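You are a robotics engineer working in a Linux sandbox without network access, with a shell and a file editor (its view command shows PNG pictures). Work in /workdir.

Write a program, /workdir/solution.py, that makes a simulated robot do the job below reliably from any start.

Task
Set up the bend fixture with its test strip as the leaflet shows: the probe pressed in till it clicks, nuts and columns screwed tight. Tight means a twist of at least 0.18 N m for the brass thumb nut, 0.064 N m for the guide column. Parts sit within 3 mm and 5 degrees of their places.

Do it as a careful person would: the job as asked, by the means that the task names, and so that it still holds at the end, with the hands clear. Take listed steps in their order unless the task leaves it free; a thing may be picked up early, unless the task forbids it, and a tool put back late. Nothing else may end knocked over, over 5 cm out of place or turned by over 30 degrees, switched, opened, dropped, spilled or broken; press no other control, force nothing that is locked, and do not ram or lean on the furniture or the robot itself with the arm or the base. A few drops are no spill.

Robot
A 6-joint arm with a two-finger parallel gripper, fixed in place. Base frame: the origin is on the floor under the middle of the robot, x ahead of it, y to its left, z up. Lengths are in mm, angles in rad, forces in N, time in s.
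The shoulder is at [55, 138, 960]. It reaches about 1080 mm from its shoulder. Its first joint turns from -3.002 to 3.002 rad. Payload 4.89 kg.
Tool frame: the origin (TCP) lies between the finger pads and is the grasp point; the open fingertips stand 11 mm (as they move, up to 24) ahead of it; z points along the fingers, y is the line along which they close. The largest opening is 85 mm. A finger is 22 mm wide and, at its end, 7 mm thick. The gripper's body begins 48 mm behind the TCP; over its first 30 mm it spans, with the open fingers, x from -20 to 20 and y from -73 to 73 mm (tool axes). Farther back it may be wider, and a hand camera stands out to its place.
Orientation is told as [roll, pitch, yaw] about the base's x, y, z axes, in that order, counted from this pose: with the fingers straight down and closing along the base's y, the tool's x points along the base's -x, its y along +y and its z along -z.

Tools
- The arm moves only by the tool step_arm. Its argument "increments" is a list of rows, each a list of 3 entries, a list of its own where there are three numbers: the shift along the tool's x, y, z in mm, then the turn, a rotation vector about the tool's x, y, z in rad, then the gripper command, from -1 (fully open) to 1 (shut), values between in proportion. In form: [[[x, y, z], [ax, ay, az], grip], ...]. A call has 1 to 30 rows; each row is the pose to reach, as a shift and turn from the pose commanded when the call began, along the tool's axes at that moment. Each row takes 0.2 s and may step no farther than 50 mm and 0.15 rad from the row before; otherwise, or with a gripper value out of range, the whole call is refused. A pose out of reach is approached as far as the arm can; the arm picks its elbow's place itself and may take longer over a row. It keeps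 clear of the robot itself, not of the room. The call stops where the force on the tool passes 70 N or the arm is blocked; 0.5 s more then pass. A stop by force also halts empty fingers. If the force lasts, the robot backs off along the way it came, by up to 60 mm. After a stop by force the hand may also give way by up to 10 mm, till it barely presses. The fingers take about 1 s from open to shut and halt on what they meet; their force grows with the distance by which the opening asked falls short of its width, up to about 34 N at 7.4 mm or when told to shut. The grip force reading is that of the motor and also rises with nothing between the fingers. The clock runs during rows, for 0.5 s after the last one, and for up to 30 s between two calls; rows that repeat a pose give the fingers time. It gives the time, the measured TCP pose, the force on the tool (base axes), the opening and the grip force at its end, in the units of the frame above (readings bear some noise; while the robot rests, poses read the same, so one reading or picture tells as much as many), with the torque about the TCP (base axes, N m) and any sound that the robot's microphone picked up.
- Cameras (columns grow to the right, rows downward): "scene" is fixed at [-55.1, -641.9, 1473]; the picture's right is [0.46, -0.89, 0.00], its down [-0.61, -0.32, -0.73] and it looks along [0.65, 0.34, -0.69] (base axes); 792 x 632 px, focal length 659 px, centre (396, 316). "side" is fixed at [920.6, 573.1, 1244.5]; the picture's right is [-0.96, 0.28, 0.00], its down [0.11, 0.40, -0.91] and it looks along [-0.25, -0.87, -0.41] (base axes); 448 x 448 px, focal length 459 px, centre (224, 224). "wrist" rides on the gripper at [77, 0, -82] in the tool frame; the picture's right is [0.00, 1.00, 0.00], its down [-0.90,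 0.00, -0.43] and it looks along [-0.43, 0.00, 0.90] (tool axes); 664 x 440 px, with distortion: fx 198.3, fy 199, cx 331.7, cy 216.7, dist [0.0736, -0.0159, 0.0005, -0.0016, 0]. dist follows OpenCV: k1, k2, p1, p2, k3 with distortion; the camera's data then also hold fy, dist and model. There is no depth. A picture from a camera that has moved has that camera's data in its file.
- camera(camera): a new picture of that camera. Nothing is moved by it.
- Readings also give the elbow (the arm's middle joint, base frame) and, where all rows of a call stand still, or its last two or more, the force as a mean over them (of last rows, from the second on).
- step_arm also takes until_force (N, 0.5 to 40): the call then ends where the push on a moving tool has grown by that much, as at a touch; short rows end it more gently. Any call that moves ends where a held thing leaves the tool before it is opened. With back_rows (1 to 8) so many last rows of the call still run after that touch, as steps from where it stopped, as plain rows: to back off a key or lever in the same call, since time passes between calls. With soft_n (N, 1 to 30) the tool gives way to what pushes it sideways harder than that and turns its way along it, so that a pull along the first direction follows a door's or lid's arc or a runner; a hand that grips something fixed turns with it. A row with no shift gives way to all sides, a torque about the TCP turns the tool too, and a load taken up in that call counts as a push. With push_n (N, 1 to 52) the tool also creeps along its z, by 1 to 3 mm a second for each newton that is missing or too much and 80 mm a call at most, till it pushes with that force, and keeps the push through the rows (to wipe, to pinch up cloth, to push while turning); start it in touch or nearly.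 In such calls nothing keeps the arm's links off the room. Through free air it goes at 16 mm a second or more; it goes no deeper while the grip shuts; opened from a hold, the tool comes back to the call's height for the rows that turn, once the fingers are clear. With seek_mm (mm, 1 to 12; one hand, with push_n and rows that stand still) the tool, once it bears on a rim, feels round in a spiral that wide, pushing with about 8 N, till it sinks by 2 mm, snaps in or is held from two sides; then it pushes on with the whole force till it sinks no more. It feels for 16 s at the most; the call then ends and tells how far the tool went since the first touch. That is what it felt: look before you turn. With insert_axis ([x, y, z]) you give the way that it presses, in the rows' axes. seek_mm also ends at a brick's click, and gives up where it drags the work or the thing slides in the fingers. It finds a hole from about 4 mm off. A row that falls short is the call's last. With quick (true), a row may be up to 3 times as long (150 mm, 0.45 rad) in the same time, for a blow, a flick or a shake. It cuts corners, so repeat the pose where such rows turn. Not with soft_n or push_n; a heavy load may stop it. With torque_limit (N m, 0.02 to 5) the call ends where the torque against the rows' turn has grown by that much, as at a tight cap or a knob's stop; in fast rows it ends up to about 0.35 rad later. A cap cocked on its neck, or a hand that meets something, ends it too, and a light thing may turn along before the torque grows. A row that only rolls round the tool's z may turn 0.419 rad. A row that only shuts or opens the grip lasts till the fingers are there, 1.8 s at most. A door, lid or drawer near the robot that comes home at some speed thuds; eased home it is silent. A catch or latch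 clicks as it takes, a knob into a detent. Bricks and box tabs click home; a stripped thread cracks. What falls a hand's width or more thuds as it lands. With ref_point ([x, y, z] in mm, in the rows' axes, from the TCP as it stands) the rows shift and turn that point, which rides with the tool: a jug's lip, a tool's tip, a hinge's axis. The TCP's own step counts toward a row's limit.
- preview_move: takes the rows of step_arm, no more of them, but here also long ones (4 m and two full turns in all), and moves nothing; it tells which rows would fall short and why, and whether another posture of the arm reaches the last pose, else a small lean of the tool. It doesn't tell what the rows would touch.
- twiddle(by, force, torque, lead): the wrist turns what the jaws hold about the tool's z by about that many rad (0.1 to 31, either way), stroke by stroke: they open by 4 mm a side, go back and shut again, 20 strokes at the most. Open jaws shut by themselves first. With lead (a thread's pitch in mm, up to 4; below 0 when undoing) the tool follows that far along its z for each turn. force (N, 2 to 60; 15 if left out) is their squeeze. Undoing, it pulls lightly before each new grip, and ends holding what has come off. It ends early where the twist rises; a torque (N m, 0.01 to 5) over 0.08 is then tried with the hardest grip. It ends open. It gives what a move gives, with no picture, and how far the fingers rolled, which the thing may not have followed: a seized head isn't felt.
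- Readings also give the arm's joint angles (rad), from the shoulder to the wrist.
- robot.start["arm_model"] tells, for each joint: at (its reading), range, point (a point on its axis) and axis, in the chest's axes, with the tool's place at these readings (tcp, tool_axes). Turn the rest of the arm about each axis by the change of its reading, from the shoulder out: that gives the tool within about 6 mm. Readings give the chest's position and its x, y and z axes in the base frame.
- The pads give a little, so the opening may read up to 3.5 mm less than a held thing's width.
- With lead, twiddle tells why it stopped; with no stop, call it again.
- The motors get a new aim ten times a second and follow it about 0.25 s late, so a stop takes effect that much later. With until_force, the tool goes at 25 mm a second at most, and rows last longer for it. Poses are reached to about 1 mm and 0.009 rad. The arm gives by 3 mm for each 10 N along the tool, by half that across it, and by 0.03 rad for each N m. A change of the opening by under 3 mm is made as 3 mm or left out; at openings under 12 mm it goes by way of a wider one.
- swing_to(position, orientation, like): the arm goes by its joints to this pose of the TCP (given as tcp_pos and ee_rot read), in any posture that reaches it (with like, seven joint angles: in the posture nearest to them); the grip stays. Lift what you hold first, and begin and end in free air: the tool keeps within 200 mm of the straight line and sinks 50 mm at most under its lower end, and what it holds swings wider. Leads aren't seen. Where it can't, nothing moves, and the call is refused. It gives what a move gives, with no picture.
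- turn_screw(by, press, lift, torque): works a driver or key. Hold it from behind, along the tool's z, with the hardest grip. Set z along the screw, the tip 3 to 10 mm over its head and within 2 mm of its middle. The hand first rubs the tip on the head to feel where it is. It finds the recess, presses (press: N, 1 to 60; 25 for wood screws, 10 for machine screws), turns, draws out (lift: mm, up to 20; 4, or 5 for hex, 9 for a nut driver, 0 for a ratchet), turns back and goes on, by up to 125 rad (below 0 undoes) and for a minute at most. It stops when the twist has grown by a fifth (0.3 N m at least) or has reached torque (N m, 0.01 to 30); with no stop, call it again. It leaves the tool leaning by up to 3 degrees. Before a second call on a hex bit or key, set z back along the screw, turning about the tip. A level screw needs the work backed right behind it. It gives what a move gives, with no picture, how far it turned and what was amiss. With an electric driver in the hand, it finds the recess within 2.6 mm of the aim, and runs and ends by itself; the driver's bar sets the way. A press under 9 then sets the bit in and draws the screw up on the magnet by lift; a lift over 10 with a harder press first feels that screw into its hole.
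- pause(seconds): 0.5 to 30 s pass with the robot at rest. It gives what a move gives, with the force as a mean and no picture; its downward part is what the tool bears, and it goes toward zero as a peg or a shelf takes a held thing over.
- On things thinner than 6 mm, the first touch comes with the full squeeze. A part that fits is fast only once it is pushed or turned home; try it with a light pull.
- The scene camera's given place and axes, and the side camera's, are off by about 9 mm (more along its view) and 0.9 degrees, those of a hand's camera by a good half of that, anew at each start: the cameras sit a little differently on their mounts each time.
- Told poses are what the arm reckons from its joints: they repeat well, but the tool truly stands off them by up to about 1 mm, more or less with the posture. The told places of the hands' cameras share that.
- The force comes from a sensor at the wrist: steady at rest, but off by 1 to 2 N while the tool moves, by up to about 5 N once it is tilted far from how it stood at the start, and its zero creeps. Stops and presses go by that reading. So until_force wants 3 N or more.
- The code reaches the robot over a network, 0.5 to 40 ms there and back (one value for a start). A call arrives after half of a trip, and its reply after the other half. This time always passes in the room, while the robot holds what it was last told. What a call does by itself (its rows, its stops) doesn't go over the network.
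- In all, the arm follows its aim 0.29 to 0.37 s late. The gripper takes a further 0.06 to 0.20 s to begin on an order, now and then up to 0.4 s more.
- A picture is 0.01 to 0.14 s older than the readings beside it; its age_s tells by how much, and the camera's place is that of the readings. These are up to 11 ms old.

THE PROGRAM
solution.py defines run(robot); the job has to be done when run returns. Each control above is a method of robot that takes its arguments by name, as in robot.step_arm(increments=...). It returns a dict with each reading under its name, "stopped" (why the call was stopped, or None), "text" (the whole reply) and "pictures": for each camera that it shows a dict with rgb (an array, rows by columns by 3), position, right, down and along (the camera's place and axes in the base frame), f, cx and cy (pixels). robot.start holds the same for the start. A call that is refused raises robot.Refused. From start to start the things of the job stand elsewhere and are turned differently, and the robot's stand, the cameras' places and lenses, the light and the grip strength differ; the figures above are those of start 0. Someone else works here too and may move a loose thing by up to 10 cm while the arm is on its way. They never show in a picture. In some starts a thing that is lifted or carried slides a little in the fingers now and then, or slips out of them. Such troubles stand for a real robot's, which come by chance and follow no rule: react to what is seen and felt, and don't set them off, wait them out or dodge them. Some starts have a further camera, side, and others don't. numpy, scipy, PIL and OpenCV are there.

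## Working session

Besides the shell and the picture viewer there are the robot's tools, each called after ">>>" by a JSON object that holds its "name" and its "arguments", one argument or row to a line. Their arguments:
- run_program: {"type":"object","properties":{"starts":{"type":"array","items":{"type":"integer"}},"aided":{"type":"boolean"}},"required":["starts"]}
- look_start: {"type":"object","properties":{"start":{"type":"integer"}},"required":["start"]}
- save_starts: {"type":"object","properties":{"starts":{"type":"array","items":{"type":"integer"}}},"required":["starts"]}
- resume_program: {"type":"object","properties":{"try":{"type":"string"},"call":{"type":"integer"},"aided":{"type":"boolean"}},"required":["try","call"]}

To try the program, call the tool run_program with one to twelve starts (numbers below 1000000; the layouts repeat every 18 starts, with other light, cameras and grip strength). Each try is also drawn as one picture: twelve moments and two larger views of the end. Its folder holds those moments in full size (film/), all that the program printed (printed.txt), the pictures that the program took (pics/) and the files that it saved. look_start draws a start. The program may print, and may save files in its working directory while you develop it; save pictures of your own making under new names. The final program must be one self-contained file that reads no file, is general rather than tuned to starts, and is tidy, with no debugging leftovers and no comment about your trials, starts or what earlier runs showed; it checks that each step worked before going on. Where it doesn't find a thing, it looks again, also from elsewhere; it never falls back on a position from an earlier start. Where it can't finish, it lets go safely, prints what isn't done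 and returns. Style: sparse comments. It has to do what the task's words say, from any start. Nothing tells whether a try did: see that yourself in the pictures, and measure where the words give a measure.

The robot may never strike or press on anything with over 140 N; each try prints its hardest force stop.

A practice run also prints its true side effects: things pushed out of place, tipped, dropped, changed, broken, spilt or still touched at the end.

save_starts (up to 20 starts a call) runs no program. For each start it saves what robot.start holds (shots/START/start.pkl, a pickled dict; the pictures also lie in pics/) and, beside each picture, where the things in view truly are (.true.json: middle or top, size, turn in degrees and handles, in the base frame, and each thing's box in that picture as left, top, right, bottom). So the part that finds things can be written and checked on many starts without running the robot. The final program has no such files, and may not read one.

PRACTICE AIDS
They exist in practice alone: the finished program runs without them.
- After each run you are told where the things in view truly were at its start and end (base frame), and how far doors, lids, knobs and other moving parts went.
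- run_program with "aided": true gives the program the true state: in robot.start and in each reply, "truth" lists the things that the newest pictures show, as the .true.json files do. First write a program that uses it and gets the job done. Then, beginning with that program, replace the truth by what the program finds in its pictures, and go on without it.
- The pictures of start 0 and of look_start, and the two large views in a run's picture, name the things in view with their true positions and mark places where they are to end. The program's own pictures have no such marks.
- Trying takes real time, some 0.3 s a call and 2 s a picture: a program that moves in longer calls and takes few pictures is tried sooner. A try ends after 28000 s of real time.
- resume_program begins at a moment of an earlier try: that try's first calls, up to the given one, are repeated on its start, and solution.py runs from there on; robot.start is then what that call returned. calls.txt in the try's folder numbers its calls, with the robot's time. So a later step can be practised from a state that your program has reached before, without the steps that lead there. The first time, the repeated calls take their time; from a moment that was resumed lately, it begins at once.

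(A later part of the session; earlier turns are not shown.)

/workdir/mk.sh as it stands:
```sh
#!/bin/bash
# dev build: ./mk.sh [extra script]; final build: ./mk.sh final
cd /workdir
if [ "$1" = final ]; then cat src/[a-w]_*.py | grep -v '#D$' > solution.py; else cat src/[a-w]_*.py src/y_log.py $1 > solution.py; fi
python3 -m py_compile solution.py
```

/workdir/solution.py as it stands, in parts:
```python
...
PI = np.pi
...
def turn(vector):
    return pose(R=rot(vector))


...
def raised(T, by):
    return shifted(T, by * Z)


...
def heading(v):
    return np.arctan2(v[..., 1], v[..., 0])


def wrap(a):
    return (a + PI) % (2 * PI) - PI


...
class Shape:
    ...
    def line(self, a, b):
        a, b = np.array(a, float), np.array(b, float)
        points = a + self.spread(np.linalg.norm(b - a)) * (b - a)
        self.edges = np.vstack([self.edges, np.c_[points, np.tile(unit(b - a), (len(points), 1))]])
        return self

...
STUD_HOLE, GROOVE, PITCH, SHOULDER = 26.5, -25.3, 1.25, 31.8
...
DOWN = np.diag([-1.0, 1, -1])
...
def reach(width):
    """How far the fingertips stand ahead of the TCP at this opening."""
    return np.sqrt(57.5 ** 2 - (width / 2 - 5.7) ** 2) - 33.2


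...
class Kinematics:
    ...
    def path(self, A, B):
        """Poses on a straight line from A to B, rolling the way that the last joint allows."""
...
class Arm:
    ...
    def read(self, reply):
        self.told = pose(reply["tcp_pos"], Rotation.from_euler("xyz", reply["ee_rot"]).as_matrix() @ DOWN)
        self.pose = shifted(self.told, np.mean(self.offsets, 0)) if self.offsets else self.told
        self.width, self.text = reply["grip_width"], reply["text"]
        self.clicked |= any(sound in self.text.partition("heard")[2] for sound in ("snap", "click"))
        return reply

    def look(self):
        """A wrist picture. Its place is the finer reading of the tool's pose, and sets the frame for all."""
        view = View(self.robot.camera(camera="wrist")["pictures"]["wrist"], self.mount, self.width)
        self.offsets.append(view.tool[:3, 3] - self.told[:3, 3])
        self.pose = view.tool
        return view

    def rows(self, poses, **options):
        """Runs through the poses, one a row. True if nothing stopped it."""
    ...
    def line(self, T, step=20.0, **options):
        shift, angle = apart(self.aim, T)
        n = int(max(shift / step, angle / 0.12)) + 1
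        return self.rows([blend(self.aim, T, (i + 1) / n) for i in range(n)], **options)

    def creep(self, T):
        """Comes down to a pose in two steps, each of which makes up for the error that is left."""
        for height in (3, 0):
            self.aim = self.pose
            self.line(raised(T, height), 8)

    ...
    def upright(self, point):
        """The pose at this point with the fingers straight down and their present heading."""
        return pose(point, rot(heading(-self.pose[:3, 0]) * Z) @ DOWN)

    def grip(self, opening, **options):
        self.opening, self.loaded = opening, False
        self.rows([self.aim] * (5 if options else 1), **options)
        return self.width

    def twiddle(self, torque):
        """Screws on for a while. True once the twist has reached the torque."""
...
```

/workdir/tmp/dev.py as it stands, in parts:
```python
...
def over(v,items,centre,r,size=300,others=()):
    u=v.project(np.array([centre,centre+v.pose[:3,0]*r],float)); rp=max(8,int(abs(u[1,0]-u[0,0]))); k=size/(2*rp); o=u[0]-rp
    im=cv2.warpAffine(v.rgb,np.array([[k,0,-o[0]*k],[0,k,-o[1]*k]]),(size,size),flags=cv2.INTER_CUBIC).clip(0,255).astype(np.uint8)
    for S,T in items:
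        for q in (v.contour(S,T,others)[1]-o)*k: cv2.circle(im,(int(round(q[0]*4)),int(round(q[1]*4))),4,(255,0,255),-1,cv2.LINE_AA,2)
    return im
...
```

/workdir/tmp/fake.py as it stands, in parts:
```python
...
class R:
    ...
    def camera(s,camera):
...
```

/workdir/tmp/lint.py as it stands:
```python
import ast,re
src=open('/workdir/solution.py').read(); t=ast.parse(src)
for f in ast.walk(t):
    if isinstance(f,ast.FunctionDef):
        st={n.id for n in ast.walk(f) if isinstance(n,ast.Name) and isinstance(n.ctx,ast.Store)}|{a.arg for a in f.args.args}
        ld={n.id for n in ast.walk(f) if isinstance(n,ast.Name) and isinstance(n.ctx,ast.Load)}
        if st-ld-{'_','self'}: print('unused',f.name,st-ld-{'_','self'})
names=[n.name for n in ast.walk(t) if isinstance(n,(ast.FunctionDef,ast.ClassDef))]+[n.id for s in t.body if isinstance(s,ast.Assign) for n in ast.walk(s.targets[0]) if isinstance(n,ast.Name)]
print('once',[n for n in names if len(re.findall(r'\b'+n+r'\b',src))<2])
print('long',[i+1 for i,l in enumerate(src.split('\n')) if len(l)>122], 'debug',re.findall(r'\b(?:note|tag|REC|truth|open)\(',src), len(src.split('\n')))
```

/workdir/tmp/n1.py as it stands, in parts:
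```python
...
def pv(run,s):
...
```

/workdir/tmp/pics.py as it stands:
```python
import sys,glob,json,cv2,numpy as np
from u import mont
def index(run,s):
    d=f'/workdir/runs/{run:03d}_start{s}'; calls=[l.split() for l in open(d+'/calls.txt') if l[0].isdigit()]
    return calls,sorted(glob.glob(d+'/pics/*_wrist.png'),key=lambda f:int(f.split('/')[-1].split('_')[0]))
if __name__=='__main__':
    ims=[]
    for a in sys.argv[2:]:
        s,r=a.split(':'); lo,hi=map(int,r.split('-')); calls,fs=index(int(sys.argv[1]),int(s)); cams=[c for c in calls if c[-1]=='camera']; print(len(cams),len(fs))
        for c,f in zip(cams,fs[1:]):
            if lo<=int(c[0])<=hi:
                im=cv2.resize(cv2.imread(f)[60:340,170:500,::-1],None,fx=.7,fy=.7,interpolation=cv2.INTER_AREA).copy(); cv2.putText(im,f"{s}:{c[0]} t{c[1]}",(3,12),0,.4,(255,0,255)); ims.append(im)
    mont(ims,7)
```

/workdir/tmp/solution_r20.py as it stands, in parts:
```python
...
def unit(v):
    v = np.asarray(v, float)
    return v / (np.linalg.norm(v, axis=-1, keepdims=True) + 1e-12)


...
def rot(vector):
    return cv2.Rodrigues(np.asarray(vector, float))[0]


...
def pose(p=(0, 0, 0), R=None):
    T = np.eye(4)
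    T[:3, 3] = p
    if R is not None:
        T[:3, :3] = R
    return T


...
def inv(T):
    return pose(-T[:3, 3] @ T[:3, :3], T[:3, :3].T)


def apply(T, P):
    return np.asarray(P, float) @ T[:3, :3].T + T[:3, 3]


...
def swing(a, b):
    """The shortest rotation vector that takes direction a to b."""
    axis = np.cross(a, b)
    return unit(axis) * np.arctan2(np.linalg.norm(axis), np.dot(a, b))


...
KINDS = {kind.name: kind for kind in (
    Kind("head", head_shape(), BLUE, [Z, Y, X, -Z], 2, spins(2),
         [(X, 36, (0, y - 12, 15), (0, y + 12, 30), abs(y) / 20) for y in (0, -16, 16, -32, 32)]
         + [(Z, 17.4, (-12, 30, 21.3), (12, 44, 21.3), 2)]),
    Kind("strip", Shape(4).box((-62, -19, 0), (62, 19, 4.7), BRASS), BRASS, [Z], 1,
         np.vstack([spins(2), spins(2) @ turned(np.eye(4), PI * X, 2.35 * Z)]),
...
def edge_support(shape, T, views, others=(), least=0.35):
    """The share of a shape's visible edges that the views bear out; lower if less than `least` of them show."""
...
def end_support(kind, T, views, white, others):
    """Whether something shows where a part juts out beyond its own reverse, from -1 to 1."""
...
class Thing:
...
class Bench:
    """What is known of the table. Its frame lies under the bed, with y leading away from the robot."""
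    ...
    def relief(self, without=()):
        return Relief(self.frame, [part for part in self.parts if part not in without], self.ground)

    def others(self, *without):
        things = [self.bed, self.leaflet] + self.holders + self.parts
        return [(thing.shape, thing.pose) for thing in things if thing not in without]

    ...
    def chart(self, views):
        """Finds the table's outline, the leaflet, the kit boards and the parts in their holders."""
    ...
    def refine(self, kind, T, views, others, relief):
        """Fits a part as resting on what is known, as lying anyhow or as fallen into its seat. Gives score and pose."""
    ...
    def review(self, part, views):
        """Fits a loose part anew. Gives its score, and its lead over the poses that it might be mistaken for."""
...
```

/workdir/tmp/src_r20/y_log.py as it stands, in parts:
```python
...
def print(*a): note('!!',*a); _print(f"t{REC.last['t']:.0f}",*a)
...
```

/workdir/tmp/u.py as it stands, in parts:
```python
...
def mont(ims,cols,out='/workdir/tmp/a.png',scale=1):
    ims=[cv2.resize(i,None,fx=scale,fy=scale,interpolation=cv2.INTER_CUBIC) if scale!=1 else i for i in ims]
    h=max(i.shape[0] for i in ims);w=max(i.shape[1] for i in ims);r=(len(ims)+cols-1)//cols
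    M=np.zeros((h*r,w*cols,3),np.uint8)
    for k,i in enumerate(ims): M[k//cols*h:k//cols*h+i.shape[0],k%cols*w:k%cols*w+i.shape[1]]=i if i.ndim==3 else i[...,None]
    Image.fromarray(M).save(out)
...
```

View /workdir/tmp/a.png

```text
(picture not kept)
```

```bash
cd /workdir/tmp; cat > n11.py <<'E'
from n1 import *
g,bed=pv(20,100); K=KINDS['column']; B=Bench(bed); B.chart([g(n,0) for n in g.sv]); B.parts=[p for p in B.parts if p.kind.name=='bush']
vs=[g(n,0) for n in(670,672,674,676,678)]; t=g(685).tool; d=unit(t[:3,2]*(1,1,0)); c=apply(t,15*Z)
p=Thing(K.shape,pose(c+94*d,rot(swing(Z,-d))),K); rel=B.relief(B.parts); B.parts.append(p); T0=p.pose; ims=[]
for V in (vs[:2],vs):
    for T in (T0,T0@K.reverse):
        sc,F=B.refine(K,T,V,B.others(p),rel); print(len(V),round(sc,2),round(edge_support(K.shape,F,V,B.others(p)),2),round(end_support(K,F,V,B.white,B.others(p)),2),F[:3,2],apply(inv(bed)@F,K.shape.centre))
        ims.append(over(vs[-1],[(K.shape,F)],p.middle,70,280))
    p.pose=T0; print(B.review(p,V),p.pose[:3,2])
mont(ims,4)
E
python3 n11.py
```

```text
2 0.17 0.22 -0.21 [0.86 0.5  0.  ] [-289.93   -5.2    27.02]
2 0.15 0.22 0.56 [-0.87 -0.5   0.02] [-291.61   -4.78   27.23]
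(np.float64(0.20580334400067352), np.float64(0.054565219933432496)) [-0.83 -0.49  0.26]
5 0.13 0.16 -0.58 [0.87 0.49 0.  ] [-288.71   -5.53   27.04]
5 0.12 0.16 0.73 [-0.87 -0.5   0.03] [-294.31   -4.09   27.14]
(np.float64(0.16713204112643468), np.float64(0.2046225744601835)) [-0.83 -0.49  0.25]
```

View /workdir/tmp/a.png

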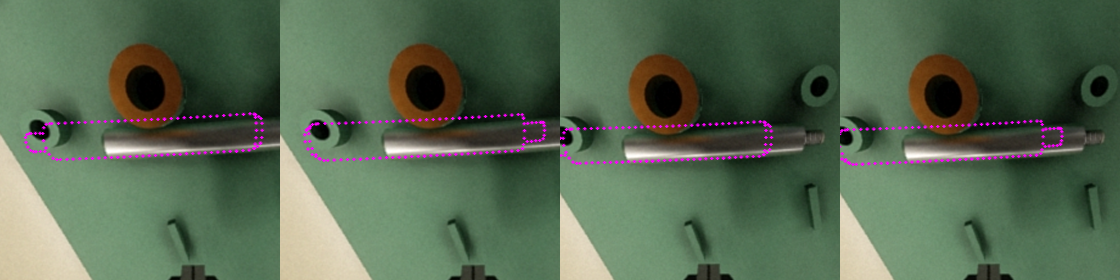

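```bash
cd /workdir/tmp; sed -i 's/c+94\*d/c+62*d/' n11.py; python3 n11.py
```

```text
2 0.27 0.27 -0.31 [ 0.86  0.5  -0.09] [-316.68    1.93   25.17]
2 0.29 0.3 -0.23 [-0.86 -0.5   0.09] [-321.8     3.3    24.51]
(np.float64(0.32152708328506985), np.float64(0.2676978675397727)) [-0.86 -0.49  0.15]
5 0.2 0.2 -0.52 [ 0.85  0.52 -0.09] [-317.5     1.82   24.87]
5 0.2 0.2 -0.71 [-0.86 -0.5   0.1 ] [-323.26    3.56   24.45]
(np.float64(0.24505680800768642), np.float64(0.32773290748425743)) [-0.86 -0.49  0.15]
```

View /workdir/tmp/a.png

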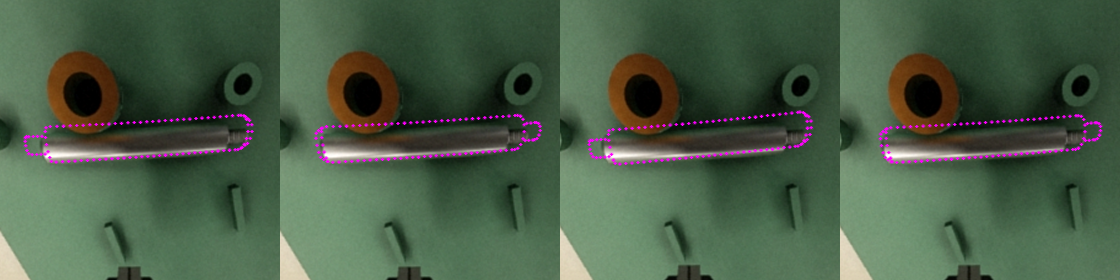

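```bash
cd /workdir; cd tmp; python3 - <<'E'
from n1 import *
g,bed=pv(20,97)
open('tight.py','w').write(f'''

BEDPOSE=np.array({bed.round(4).tolist()})
def run(robot):
    arm=Arm(robot); arm.look()
    def torque(): return robot.pause(seconds=0.5)['wrist_torque'][2]
    for name,p,w,yaw,lim in(('nut',(97.5,0,43),26.8,0,.2),('nut',(-97.5,0,43),26.8,PI,.2),('column',(0,49,104),15.7,PI/2,.075),('column',(0,-49,104),15.7,PI/2,.075)):
        T=BEDPOSE@pose(np.array(p)+reach(w)*Z,rot(yaw*Z)@DOWN); arm.opening=w+14; arm.aim=arm.pose
        high=raised(T,BEDPOSE[2,3]+230-T[2,3]); arm.rows(arm.kinematics.path(arm.aim,high)); arm.line(raised(T,30),8); arm.creep(raised(T,25))
        ok=arm.line(raised(T,3),2,until_force=8); arm.creep(T); width=arm.grip(w-9); G=arm.aim; h0=heading(arm.pose[:3,0]); m0=torque(); out=[]; a=0
        for i in range(14):
            a+=0.012; arm.line(G@turn(a*Z)); m=torque()-m0; out.append((round(float(np.degrees(wrap(h0-heading(arm.pose[:3,0])))),1),round(m,3)))
            if abs(m)>lim: break
        back=[]
        for i in range(12):
            a-=0.03; arm.line(G@turn(a*Z)); back.append(round(torque()-m0,3))
        print(name,ok,width,'tighten (deg,Nm)',out,'undo',back); arm.grip(w+14); arm.line(high,10)
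''')
E
cd ..; cat src/[a-w]_*.py tmp/tight.py | grep -v '#D$' > solution.py; tail -1 runs/020_start97/calls.txt; awk 'length>120 && !/#D$/ {print FILENAME": "$0}' src/[a-w]_*.py
```

```text
591 1404.3 s step_arm
src/f_world.py:         """How well the views bear out a part at this pose, from 0 to 1. A place where it was not to be had counts less."""
src/f_world.py:         fits = [(self.score(kind, resting, views, others), resting), (self.score(kind, free, views, others) - doubt, free)]
src/g_plan.py:             cost += (np.linalg.norm((tools - failed)[:, :3, 3], axis=1) < 25) * (dot(tools[:, :3, 1], failed[:3, 1]) > 0.9)
src/g_plan.py:                 for points, around, under in ((shut.fingers, margin, 0.7 - self.drop), (wide.fingers, margin, -self.drop),
src/g_plan.py:         return self.kinematics.able(poses) & self.kinematics.able(raised(poses, 70)) & (relief.room(links, 55).min(-1) > 65)
src/g_plan.py:             return -sum(relief.room(P + k * way, margin).clip(None, 0).mean() for k, margin in ((0.3, 0), (1, 0), (1, 12)))
```

>>> {"name": "resume_program", "arguments": {
  "try": "020_start97",
  "call": 591,
  "aided": true
}}

```text
start 97: the program ran to its end; ended at 1646 s after 221 calls; force stops 0; side effects: none; picture: runs/021_start97/film.png
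truly, at the start (base frame, mm): bend fixture bed middle [626.0, -208.0, 763.0], turned -135.0 degrees; support block middle [729.0, 114.0, 761.0], turned -58.0 degrees; thick washer middle [741.0, 14.0, 755.0], turned -135.0 degrees; support roller middle [962.0, -57.0, 755.0], turned 23.0 degrees; stop pin middle [783.0, -28.0, 778.0], turned -135.0 degrees; bronze bush middle [824.0, 13.0, 760.0], turned -135.0 degrees; support block middle [442.0, -211.0, 755.0], turned 142.0 degrees; thick washer middle [403.0, -324.0, 755.0], turned -135.0 degrees; support roller middle [470.0, -138.0, 749.0], turned 116.0 degrees; stop pin middle [446.0, -366.0, 778.0], turned -135.0 degrees; bronze bush middle [405.0, -407.0, 760.0], turned -135.0 degrees; brass test strip middle [900.0, -30.0, 756.0], turned -135.0 degrees; loading head middle [286.0, -496.0, 755.0], turned -167.0 degrees; load pad middle [494.0, -377.0, 758.0], turned 59.0 degrees; deflection probe middle [868.0, 138.0, 750.0], turned 10.0 degrees; brass thumb nut middle [781.0, 54.0, 756.0], turned -135.0 degrees
truly, at the end (base frame, mm): bend fixture bed middle [626.0, -208.0, 763.0], turned -135.0 degrees; support block middle [676.0, -158.0, 775.0], turned 45.0 degrees; thick washer middle [695.0, -139.0, 771.0], turned -94.0 degrees; support roller middle [658.0, -175.0, 789.0], turned 44.0 degrees; stop pin middle [676.0, -158.0, 788.0], turned -150.0 degrees; bronze bush middle [661.0, -243.0, 829.0], turned -151.0 degrees; support block middle [575.0, -259.0, 775.0], turned -135.0 degrees; support roller middle [593.0, -241.0, 789.0], turned -133.0 degrees; stop pin middle [575.0, -258.0, 788.0], turned -120.0 degrees; bronze bush middle [591.0, -174.0, 829.0], turned -106.0 degrees; brass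 test strip middle [626.0, -208.0, 797.0], turned -135.0 degrees; loading head middle [626.0, -209.0, 815.0], turned -135.0 degrees; load pad middle [626.0, -209.0, 832.0], turned 90.0 degrees; deflection probe middle [626.0, -208.0, 772.0], turned -15.0 degrees; brass thumb nut middle [694.0, -140.0, 783.0], turned -160.0 degrees; guide column middle [591.0, -174.0, 802.0], turned -141.0 degrees
nut True 27.6 tighten (deg,Nm) [(0.4, 0.15), (1.1, 0.09), (1.9, 0.13), (2.5, 0.1), (3.4, 0.01), (3.9, 0.08), (4.5, 0.0), (5.6, 0.03), (6.2, 0.03), (6.9, -0.05), (7.7, -0.02), (8.4, 0.0), (9.1, -0.02), (9.7, 0.03)] undo [-0.23, -0.19, -0.2, -0.2, -0.18, -0.14, -0.1, -0.07, -0.02, -0.01, 0.04, 0.03]
nut True 27.6 tighten (deg,Nm) [(0.6, 0.0), (1.2, 0.07), (1.9, 0.09), (2.6, 0.01), (3.3, -0.03), (4.1, -0.04), (4.7, 0.01), (5.3, 0.07), (5.7, 0.12), (6.3, 0.19), (7.1, 0.29)] undo [-0.07, -0.16, -0.16, -0.16, -0.13, -0.06, -0.07, -0.02, -0.02, 0.01, 0.02, 0.03]
column True 15.9 tighten (deg,Nm) [(0.8, 0.02), (1.4, 0.03), (2.1, 0.03), (2.7, 0.04), (3.6, 0.02), (4.1, 0.03), (5.0, -0.06), (5.6, 0.03), (6.2, 0.03), (7.0, 0.03), (7.5, 0.03), (8.4, 0.06), (8.9, 0.03), (9.8, 0.07)] undo [-0.19, -0.18, -0.17, -0.19, -0.18, -0.16, -0.15, -0.13, -0.13, -0.03, -0.1, -0.08]
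column True 15.9 tighten (deg,Nm) [(0.3, 0.11)] undo [-0.12, -0.1, -0.09, -0.09, -0.08, -0.08, -0.06, -0.06, -0.06, -0.04, -0.04, -0.03]
```

```bash
cd /workdir && cat mk.sh && cat tmp/tight.py && grep -n "TORQUES" -r src && grep -n "def twiddle" -A25 src/e_arm.py && grep -n "def screw" -A70 src/h_job.py
```

```text
#!/bin/bash
# dev build: ./mk.sh [extra script]; final build: ./mk.sh final
cd /workdir
if [ "$1" = final ]; then cat src/[a-w]_*.py | grep -v '#D$' > solution.py; else cat src/[a-w]_*.py src/y_log.py $1 > solution.py; fi
python3 -m py_compile solution.py


BEDPOSE=np.array([[-0.708, 0.7062, 0.0, 625.2871], [-0.7062, -0.708, -0.0, -206.7888], [-0.0, -0.0, 1.0, 741.068], [0.0, 0.0, 0.0, 1.0]])
def run(robot):
    arm=Arm(robot); arm.look()
    def torque(): return robot.pause(seconds=0.5)['wrist_torque'][2]
    for name,p,w,yaw,lim in(('nut',(97.5,0,43),26.8,0,.2),('nut',(-97.5,0,43),26.8,PI,.2),('column',(0,49,104),15.7,PI/2,.075),('column',(0,-49,104),15.7,PI/2,.075)):
        T=BEDPOSE@pose(np.array(p)+reach(w)*Z,rot(yaw*Z)@DOWN); arm.opening=w+14; arm.aim=arm.pose
        high=raised(T,BEDPOSE[2,3]+230-T[2,3]); arm.rows(arm.kinematics.path(arm.aim,high)); arm.line(raised(T,30),8); arm.creep(raised(T,25))
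        ok=arm.line(raised(T,3),2,until_force=8); arm.creep(T); width=arm.grip(w-9); G=arm.aim; h0=heading(arm.pose[:3,0]); m0=torque(); out=[]; a=0
        for i in range(14):
            a+=0.012; arm.line(G@turn(a*Z)); m=torque()-m0; out.append((round(float(np.degrees(wrap(h0-heading(arm.pose[:3,0])))),1),round(m,3)))
            if abs(m)>lim: break
        back=[]
        for i in range(12):
            a-=0.03; arm.line(G@turn(a*Z)); back.append(round(torque()-m0,3))
        print(name,ok,width,'tighten (deg,Nm)',out,'undo',back); arm.grip(w+14); arm.line(high,10)
src/b_shapes.py:189:TORQUES = {"nut": 0.27, "column": 0.12}
src/h_job.py:343:            if arm.twiddle(TORQUES[kind.name]):
src/h_job.py:420:        if step.name in TORQUES:
140:    def twiddle(self, torque):
141-        """Screws on for a while. True once the twist has reached the torque."""
142-        stop = self.read(self.robot.twiddle(by=25, force=15, torque=torque, lead=PITCH))["stopped"] or ""
143-        self.aim, self.opening = self.pose, self.width
144-        if "nothing" in stop:
145-            raise Trouble("there was nothing to screw on")
146-        return "rose to the torque" in self.text
147-
325:    def screw(self, kind, start):
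326-        """Screws a part that stands at the start of its thread down tight."""
327-        arm = self.arm
328-        _, width, lo, _, _ = kind.grips[0]
329-
330-        def grip_pose(height):
331-            return arm.upright(apply(start, lo) + (height + reach(width) + 0.5) * Z)
332-
333-        shift, angle = apart(arm.pose, grip_pose(0))
334-        if shift > 20 or angle > 0.05:
335-            self.rise()
336-            arm.opening = width + 14
337-            self.go(grip_pose(35))
338-            arm.creep(grip_pose(28))
339-            if not arm.line(grip_pose(3), 2, until_force=8):
340-                raise Trouble(f"the {kind.name} does not stand straight")
341-        for i in range(5):
342-            arm.creep(grip_pose(-min(2.5 * i, LET_GO[kind.name])))
343-            if arm.twiddle(TORQUES[kind.name]):
344-                return
345-        raise Trouble(f"the {kind.name} did not get tight")
346-
347-    def verify(self, part, step):
348-        """Looks whether a part is in its place, and where the parts that carry others now are."""
349-        bench, kind, goal = self.bench, part.kind, self.goal(step)
350-        tag("verify " + kind.name, target=goal)  #D
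351-        part.pose = goal
352-        views = self.look_round(part.middle, 150, 45, 2)
353-        for view in views:
354-            bench.register(view)
355-        others = bench.others(part)
356-        seen = fit(part.shape, goal, views, slack=FITTED, others=others)
357-        slack = 3
358-        if kind.name == "strip":
359-            # It has play enough to lie nearly 3 mm off, so it is worth laying again.
360-            seen = fit(part.shape, slid_lengthwise(part.shape, seen, views, others), views, slack=FITTED, others=others)
361-            slack = 1.9 if self.mishaps[step.key] < 4 else 3
362-        score, (shift, angle) = bench.score(kind, seen, views, others), kind.miss(seen, goal)
363-        note("verify", kind.name, round(score, 2), apply(inv(bench.frame) @ (seen - goal), part.shape.centre), np.degrees(angle).round(1))  #D
364-        for each in [part] + [other for (name, _), other in self.fitted.items() if name in ("block", "head")]:
365-            if np.linalg.norm(each.middle - part.middle) < 60:
366-                each.pose = fit(each.shape, each.pose, views, (3, 2, 1.5, 1), FLAT, bench.others(each))
367-        return score > PLAIN[kind.name] and shift < slack and angle < 0.075
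368-
369-    def make_room(self, part, goal):
370-        """Moves away a loose part that keeps the fingers from this one, or else draws this one out."""
371-        near = [other for other in self.bench.parts if other is not part and not other.placed
372-                and np.linalg.norm(other.middle - part.middle) < other.shape.radius + part.shape.radius + 40]
373-        for other in sorted(near, key=lambda other: other.in_holder):
374-            if np.isfinite(self.planner.move(part, goal, [other]).cost) and (views := self.inspect(other)):
375-                move = self.planner.move(other, None)
376-                if np.isfinite(move.cost):
377-                    self.pick(other, move.take, views)
378-                    return self.set_down(move.leave.part, move.leave.opening)
379-        self.bench.letdowns.append((part.kind.name, part.middle))
380-        tool, way = self.planner.drag(part)
381-        note("drag", part.kind.name, tilt(tool), way)  #D
382-        self.arm.opening, part.upset = 0, True
383-        self.go(raised(tool, 35))
384-        self.arm.creep(raised(tool, 20))
385-        if abs(self.arm.touch(tool)) > 5:
386-            raise Trouble(f"the {part.kind.name} was not felt where it was seen")
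387-        self.arm.line(shifted(self.arm.aim, way), 2, push_n=6)
388-        part.pose = shifted(part.pose, 0.6 * way)
389-        self.rise()
390-
391-    def fetch(self, name, goal):
392-        """Takes a part to a pose, by way of the table if it needs another grasp.
393-
394-        Gives the part and where it was left, or None for that if it was seen to be there already.
395-        """
```

```bash
cd /workdir && ls; ls runs 2>/dev/null | tail -20; wc -l src/*.py; python3 tmp/lint.py
```

```text
__pycache__
mk.sh
pics
runs
shots
solution.py
src
start0
tmp
019_start77
019_start80
019_start81
019_start83
019_start85
019_start87
019_start95
020_start100
020_start101
020_start102
020_start103
020_start104
020_start105
020_start106
020_start107
020_start96
020_start97
020_start98
020_start99
021_start97
  262 src/a_geom.py
  192 src/b_shapes.py
   33 src/c_hand.py
  249 src/d_view.py
  147 src/e_arm.py
  336 src/f_world.py
  175 src/g_plan.py
  489 src/h_job.py
   38 src/x0.py
    8 src/x1.py
   39 src/y_log.py
 1968 total
unused run {'i'}
once []
long [1075, 1092, 1268, 1310, 1365, 1856, 1860, 1862, 1863, 1865] debug [] 1871
```

```bash
cd /workdir && ./mk.sh final && cmp solution.py tmp/solution_r20.py && echo same; cat runs/021_start97/printed.txt; grep -n -i "twiddle" runs/020_start97/calls.txt | cut -c1-400; cat src/e_arm.py
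```

```text
same
nut True 27.6 tighten (deg,Nm) [(0.4, 0.15), (1.1, 0.09), (1.9, 0.13), (2.5, 0.1), (3.4, 0.01), (3.9, 0.08), (4.5, 0.0), (5.6, 0.03), (6.2, 0.03), (6.9, -0.05), (7.7, -0.02), (8.4, 0.0), (9.1, -0.02), (9.7, 0.03)] undo [-0.23, -0.19, -0.2, -0.2, -0.18, -0.14, -0.1, -0.07, -0.02, -0.01, 0.04, 0.03]
nut True 27.6 tighten (deg,Nm) [(0.6, 0.0), (1.2, 0.07), (1.9, 0.09), (2.6, 0.01), (3.3, -0.03), (4.1, -0.04), (4.7, 0.01), (5.3, 0.07), (5.7, 0.12), (6.3, 0.19), (7.1, 0.29)] undo [-0.07, -0.16, -0.16, -0.16, -0.13, -0.06, -0.07, -0.02, -0.02, 0.01, 0.02, 0.03]
column True 15.9 tighten (deg,Nm) [(0.8, 0.02), (1.4, 0.03), (2.1, 0.03), (2.7, 0.04), (3.6, 0.02), (4.1, 0.03), (5.0, -0.06), (5.6, 0.03), (6.2, 0.03), (7.0, 0.03), (7.5, 0.03), (8.4, 0.06), (8.9, 0.03), (9.8, 0.07)] undo [-0.19, -0.18, -0.17, -0.19, -0.18, -0.16, -0.15, -0.13, -0.13, -0.03, -0.1, -0.08]
column True 15.9 tighten (deg,Nm) [(0.3, 0.11)] undo [-0.12, -0.1, -0.09, -0.09, -0.08, -0.08, -0.06, -0.06, -0.06, -0.04, -0.04, -0.03]
229:229 431.4 s twiddle
232:232 495.6 s twiddle
235:235 534.3 s twiddle
265:265 634.7 s twiddle
268:268 699.1 s twiddle
271:271 735.5 s twiddle
437:437 1022.3 s twiddle
440:440 1067.8 s twiddle
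470:470 1169.8 s twiddle
473:473 1223.4 s twiddle

# ---------------------------------------------------------------- the arm

class Kinematics:
    """Closed-form inverse kinematics for the elbow-up posture, with the lengths of the told model."""

    def __init__(self, start):
        model = start["arm_model"]
        chest = pose(start["chest position"], np.array(start["chest axes"]).T)
        P, axes = apply(chest, model["point"]), unit(model["axis"]) @ chest[:3, :3].T
        P[6] = P[5] + (P[6] - P[5]) @ axes[5] * axes[5]
        flat = P - np.outer((P - P[0]) @ axes[1], axes[1])
        self.base, self.offset = P[0], (P[6] - P[0]) @ axes[1]
        self.upper, self.fore, self.wrist = (np.linalg.norm(flat[j] - flat[i]) for i, j in ((1, 3), (3, 4), (4, 6)))
        self.hand = np.linalg.norm(apply(chest, model["tcp"]) - P[6])
        self.limits = np.delete(np.array(model["range"]), 2, 0) + (0.15, -0.15)
        self.limits[2, 0], self.limits[4] = 0.25, (0.58, 2.56)

    def solve(self, poses):
        """Joint angles and points along the links for tool poses. Beyond reach the elbow comes out straight."""
        x, y, z, tcp = np.moveaxis(np.asarray(poses)[..., :3, :], -1, 0)
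        flange = tcp - self.hand * z
        out = flange - self.base
        q1 = heading(out) - np.arcsin(np.minimum(self.offset / np.linalg.norm(out[..., :2], axis=-1), 1))
        u = np.stack([np.cos(q1), np.sin(q1), 0 * q1], -1)
        n = np.cross(Z, u)
        w = unit(np.cross(z, n))
        wrist = flange - self.wrist * w - self.offset * n
        a, b = dot(wrist - self.base, u), dot(wrist - self.base, Z)
        bend = np.clip((a * a + b * b - self.upper ** 2 - self.fore ** 2) / (2 * self.upper * self.fore), -1, 1)
        q3 = np.arccos(bend)
        q2 = np.arctan2(a, b) - np.arctan2(self.fore * np.sin(q3), self.upper + self.fore * bend)
        q = [q1, q2, q3, q2 + q3 + np.arctan2(dot(z, u), -dot(z, Z)), np.arccos(np.clip(dot(z, n), -1, 1)),
             np.arctan2(dot(w, y), -dot(w, x))]
        elbow = self.base + self.upper * (np.sin(q2)[..., None] * u + np.cos(q2)[..., None] * Z)
        links = [flange - 45 * z] + [flange - k * w for k in (0, 70, 140)] + [wrist + k * n for k in (-25, 55)]
        links += [wrist + k * (elbow - wrist) for k in (0.15, 0.3, 0.5, 0.75)]
        return np.stack(q, -1), np.stack(links, -2)

    def able(self, poses):
        q, links = self.solve(poses)
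        off_stand = np.linalg.norm(links[..., :6, :2], axis=-1).min(-1) > 300
        return off_stand & ((q > self.limits[:, 0]) & (q < self.limits[:, 1])).all(-1)

    def drawn_in(self, poses):
        """The poses, moved toward the robot as far as it takes to reach them."""
        poses = np.array(poses)
        for _ in range(100):
            far = self.solve(poses)[0][:, 2] < self.limits[2, 0] - 0.04
            if not far.any():
                break
            poses[far, :2, 3] -= 3 * unit(poses[far, :2, 3] - self.base[:2])
        return poses

    def path(self, A, B):
        """Poses on a straight line from A to B, rolling the way that the last joint allows."""
        tip = swing(A[:3, 2], B[:3, 2])
        roll = rotvec((rot(tip) @ A[:3, :3]).T @ B[:3, :3])[2]

        def between(count):
            return [pose(A[:3, 3] + t * (B - A)[:3, 3], rot(t * tip) @ A[:3, :3] @ rot(t * roll * Z))
                    for t in np.linspace(0, 1, count)]

        last = self.solve(between(9))[0][:, 5]
        roll += last[-1] - np.unwrap(last)[-1]
        return between(int(max(apart(A, B)[0] / 27, np.hypot(np.linalg.norm(tip), roll) / 0.135)) + 2)[1:]


class Arm:
    def __init__(self, robot):
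        self.robot = robot
        self.kinematics = Kinematics(robot.start)
        self.mount = np.eye(4)
        self.offsets, self.clicked, self.loaded = [], False, False
        self.read(robot.start)
        self.aim = self.pose
        self.opening = min(85.0, self.width)

    def read(self, reply):
        self.told = pose(reply["tcp_pos"], Rotation.from_euler("xyz", reply["ee_rot"]).as_matrix() @ DOWN)
        self.pose = shifted(self.told, np.mean(self.offsets, 0)) if self.offsets else self.told
        self.width, self.text = reply["grip_width"], reply["text"]
        self.clicked |= any(sound in self.text.partition("heard")[2] for sound in ("snap", "click"))
        return reply

    def look(self):
        """A wrist picture. Its place is the finer reading of the tool's pose, and sets the frame for all."""
        view = View(self.robot.camera(camera="wrist")["pictures"]["wrist"], self.mount, self.width)
        self.offsets.append(view.tool[:3, 3] - self.told[:3, 3])
        self.pose = view.tool
        return view

    def rows(self, poses, **options):
        """Runs through the poses, one a row. True if nothing stopped it."""
        grip = float(np.clip(1 - self.opening / 42.5, -1, 1))
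        for i in range(0, len(poses), 30):
            steps = [inv(self.aim) @ T for T in poses[i:i + 30]]
            reply = self.read(self.robot.step_arm(
                increments=[[T[:3, 3].tolist(), rotvec(T).tolist(), grip] for T in steps], **options))
            self.aim = self.aim @ steps[-1]
            if self.loaded and self.width < self.opening + 2:
                self.loaded = False
                raise Trouble("a part slipped from the fingers")
            stopped = reply["stopped"] or "out of reach" in self.text
            if stopped or "push_n" in options:
                self.aim = self.pose
                return not stopped
        return True

    def line(self, T, step=20.0, **options):
        shift, angle = apart(self.aim, T)
        n = int(max(shift / step, angle / 0.12)) + 1
        return self.rows([blend(self.aim, T, (i + 1) / n) for i in range(n)], **options)

    def creep(self, T):
        """Comes down to a pose in two steps, each of which makes up for the error that is left."""
        for height in (3, 0):
            self.aim = self.pose
            self.line(raised(T, height), 8)

    def touch(self, T, force=5.0):
        """Goes straight down till it bears, at most a little past T. Gives the height that is left above T."""
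        self.line(raised(self.aim, T[2, 3] - 10 - self.aim[2, 3]), 1.8, until_force=force)
        return self.pose[2, 3] - T[2, 3]

    def push(self, T, force, seek):
        """Feels round for a hole and pushes into it. Gives the height left above T, and whether it felt a hole."""
        self.rows([self.aim] * 3, push_n=force, seek_mm=seek, insert_axis=(-self.aim[2, :3]).tolist())
        return self.pose[2, 3] - T[2, 3], "sank" in self.text

    def upright(self, point):
        """The pose at this point with the fingers straight down and their present heading."""
        return pose(point, rot(heading(-self.pose[:3, 0]) * Z) @ DOWN)

    def grip(self, opening, **options):
        self.opening, self.loaded = opening, False
        self.rows([self.aim] * (5 if options else 1), **options)
        return self.width

    def twiddle(self, torque):
        """Screws on for a while. True once the twist has reached the torque."""
        stop = self.read(self.robot.twiddle(by=25, force=15, torque=torque, lead=PITCH))["stopped"] or ""
        self.aim, self.opening = self.pose, self.width
        if "nothing" in stop:
            raise Trouble("there was nothing to screw on")
        return "rose to the torque" in self.text
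```

```bash
cd /workdir; grep -rh -i "rose to the torque\|crack" runs/*/printed.txt | cut -c1-500 | head -10
```

```text
  #99 t393.9 twiddle {'by': 25, 'force': 15, 'torque': 0.25, 'lead': 1.25} p[658.7, -174.9, 814.5] r[-0.016, -0.004, -0.047] F[0.36, -0.11, 1.57] M[0.04, 0.03, 0.02] w40.9 g0.1 fingers rolled: 6.301 | strokes: 5 | stopped: the twist at the wrist rose to the torque asked for
  #63 t528.6 twiddle {'by': 6, 'force': 15, 'torque': 0.3, 'lead': 1.25} p[521.5, -312.4, 805.9] r[-0.001, 0.007, -0.437] F[-0.13, -0.08, 1.56] M[0.03, -0.03, -0.02] w41.6 g0.0 fingers rolled: 0.122 | strokes: 2 | stopped: the twist at the wrist rose to the torque asked for
  #26 t143.9 twiddle {'by': 25, 'force': 15, 'torque': 0.14, 'lead': 1.25} p[625.2, -278.8, 857.7] r[0.003, 0.002, -0.002] F[-0.09, 0.38, 1.28] M[0.0, -0.02, 0.0] w24.8 g0.0 fingers rolled: 3.77 | strokes: 5 | stopped: the twist at the wrist rose to the torque asked for
  #54 t278.9 twiddle {'by': 25, 'force': 15, 'torque': 0.14, 'lead': 1.25} p[555.7, -209.1, 857.0] r[0.002, -0.018, -1.143] F[0.03, -0.84, 0.57] M[0.12, 0.0, 0.01] w24.8 g0.1 fingers rolled: 3.595 | strokes: 4 | stopped: the twist at the wrist rose to the torque asked for
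```

```bash
cd /workdir && cat > tmp/tight2.py <<'EOF'


BEDPOSE=np.array([[-0.708, 0.7062, 0.0, 625.2871], [-0.7062, -0.708, -0.0, -206.7888], [-0.0, -0.0, 1.0, 741.068], [0.0, 0.0, 0.0, 1.0]])
def run(robot):
    arm=Arm(robot); arm.look()
    def torque(n=5):
        m=[robot.pause(seconds=0.5)['wrist_torque'][2] for _ in range(n)]
        return round(float(np.mean(m)),3), round(float(np.std(m)),3)
    def nuts():
        r=robot.camera(camera='wrist')
        return [t for t in r.get('truth',[]) if 'nut' in str(t)]
    first=True
    for name,p,w,yaw in(('nut',(97.5,0,43),26.8,0),('nut',(-97.5,0,43),26.8,PI)):
        T=BEDPOSE@pose(np.array(p)+reach(w)*Z,rot(yaw*Z)@DOWN); arm.opening=w+14; arm.aim=arm.pose
        high=raised(T,BEDPOSE[2,3]+230-T[2,3]); arm.rows(arm.kinematics.path(arm.aim,high)); arm.line(raised(T,30),8); arm.creep(raised(T,25))
        ok=arm.line(raised(T,3),2,until_force=8); arm.creep(T)
        print('open',torque(8),nuts())
        for tq in (0.18,0.27,0.36,0.45,0.6,0.8):
            arm.creep(arm.upright(T[:3,3]))
            r=arm.read(robot.twiddle(by=2,force=15,torque=tq,lead=PITCH)); arm.aim,arm.opening=arm.pose,arm.width
            print(tq,r.get('fingers rolled'),r.get('strokes'),r['stopped'],'|',r['text'].partition('heard')[2][:60],[{k:v for k,v in t.items() if k not in('box','size','name')} for t in nuts()])
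        arm.grip(w+14); arm.line(raised(arm.aim,high[2,3]-arm.aim[2,3]),10)
EOF
cat src/[a-w]_*.py tmp/tight2.py | grep -v '#D$' > solution.py; python3 -m py_compile solution.py
```

```text
(no output)
```

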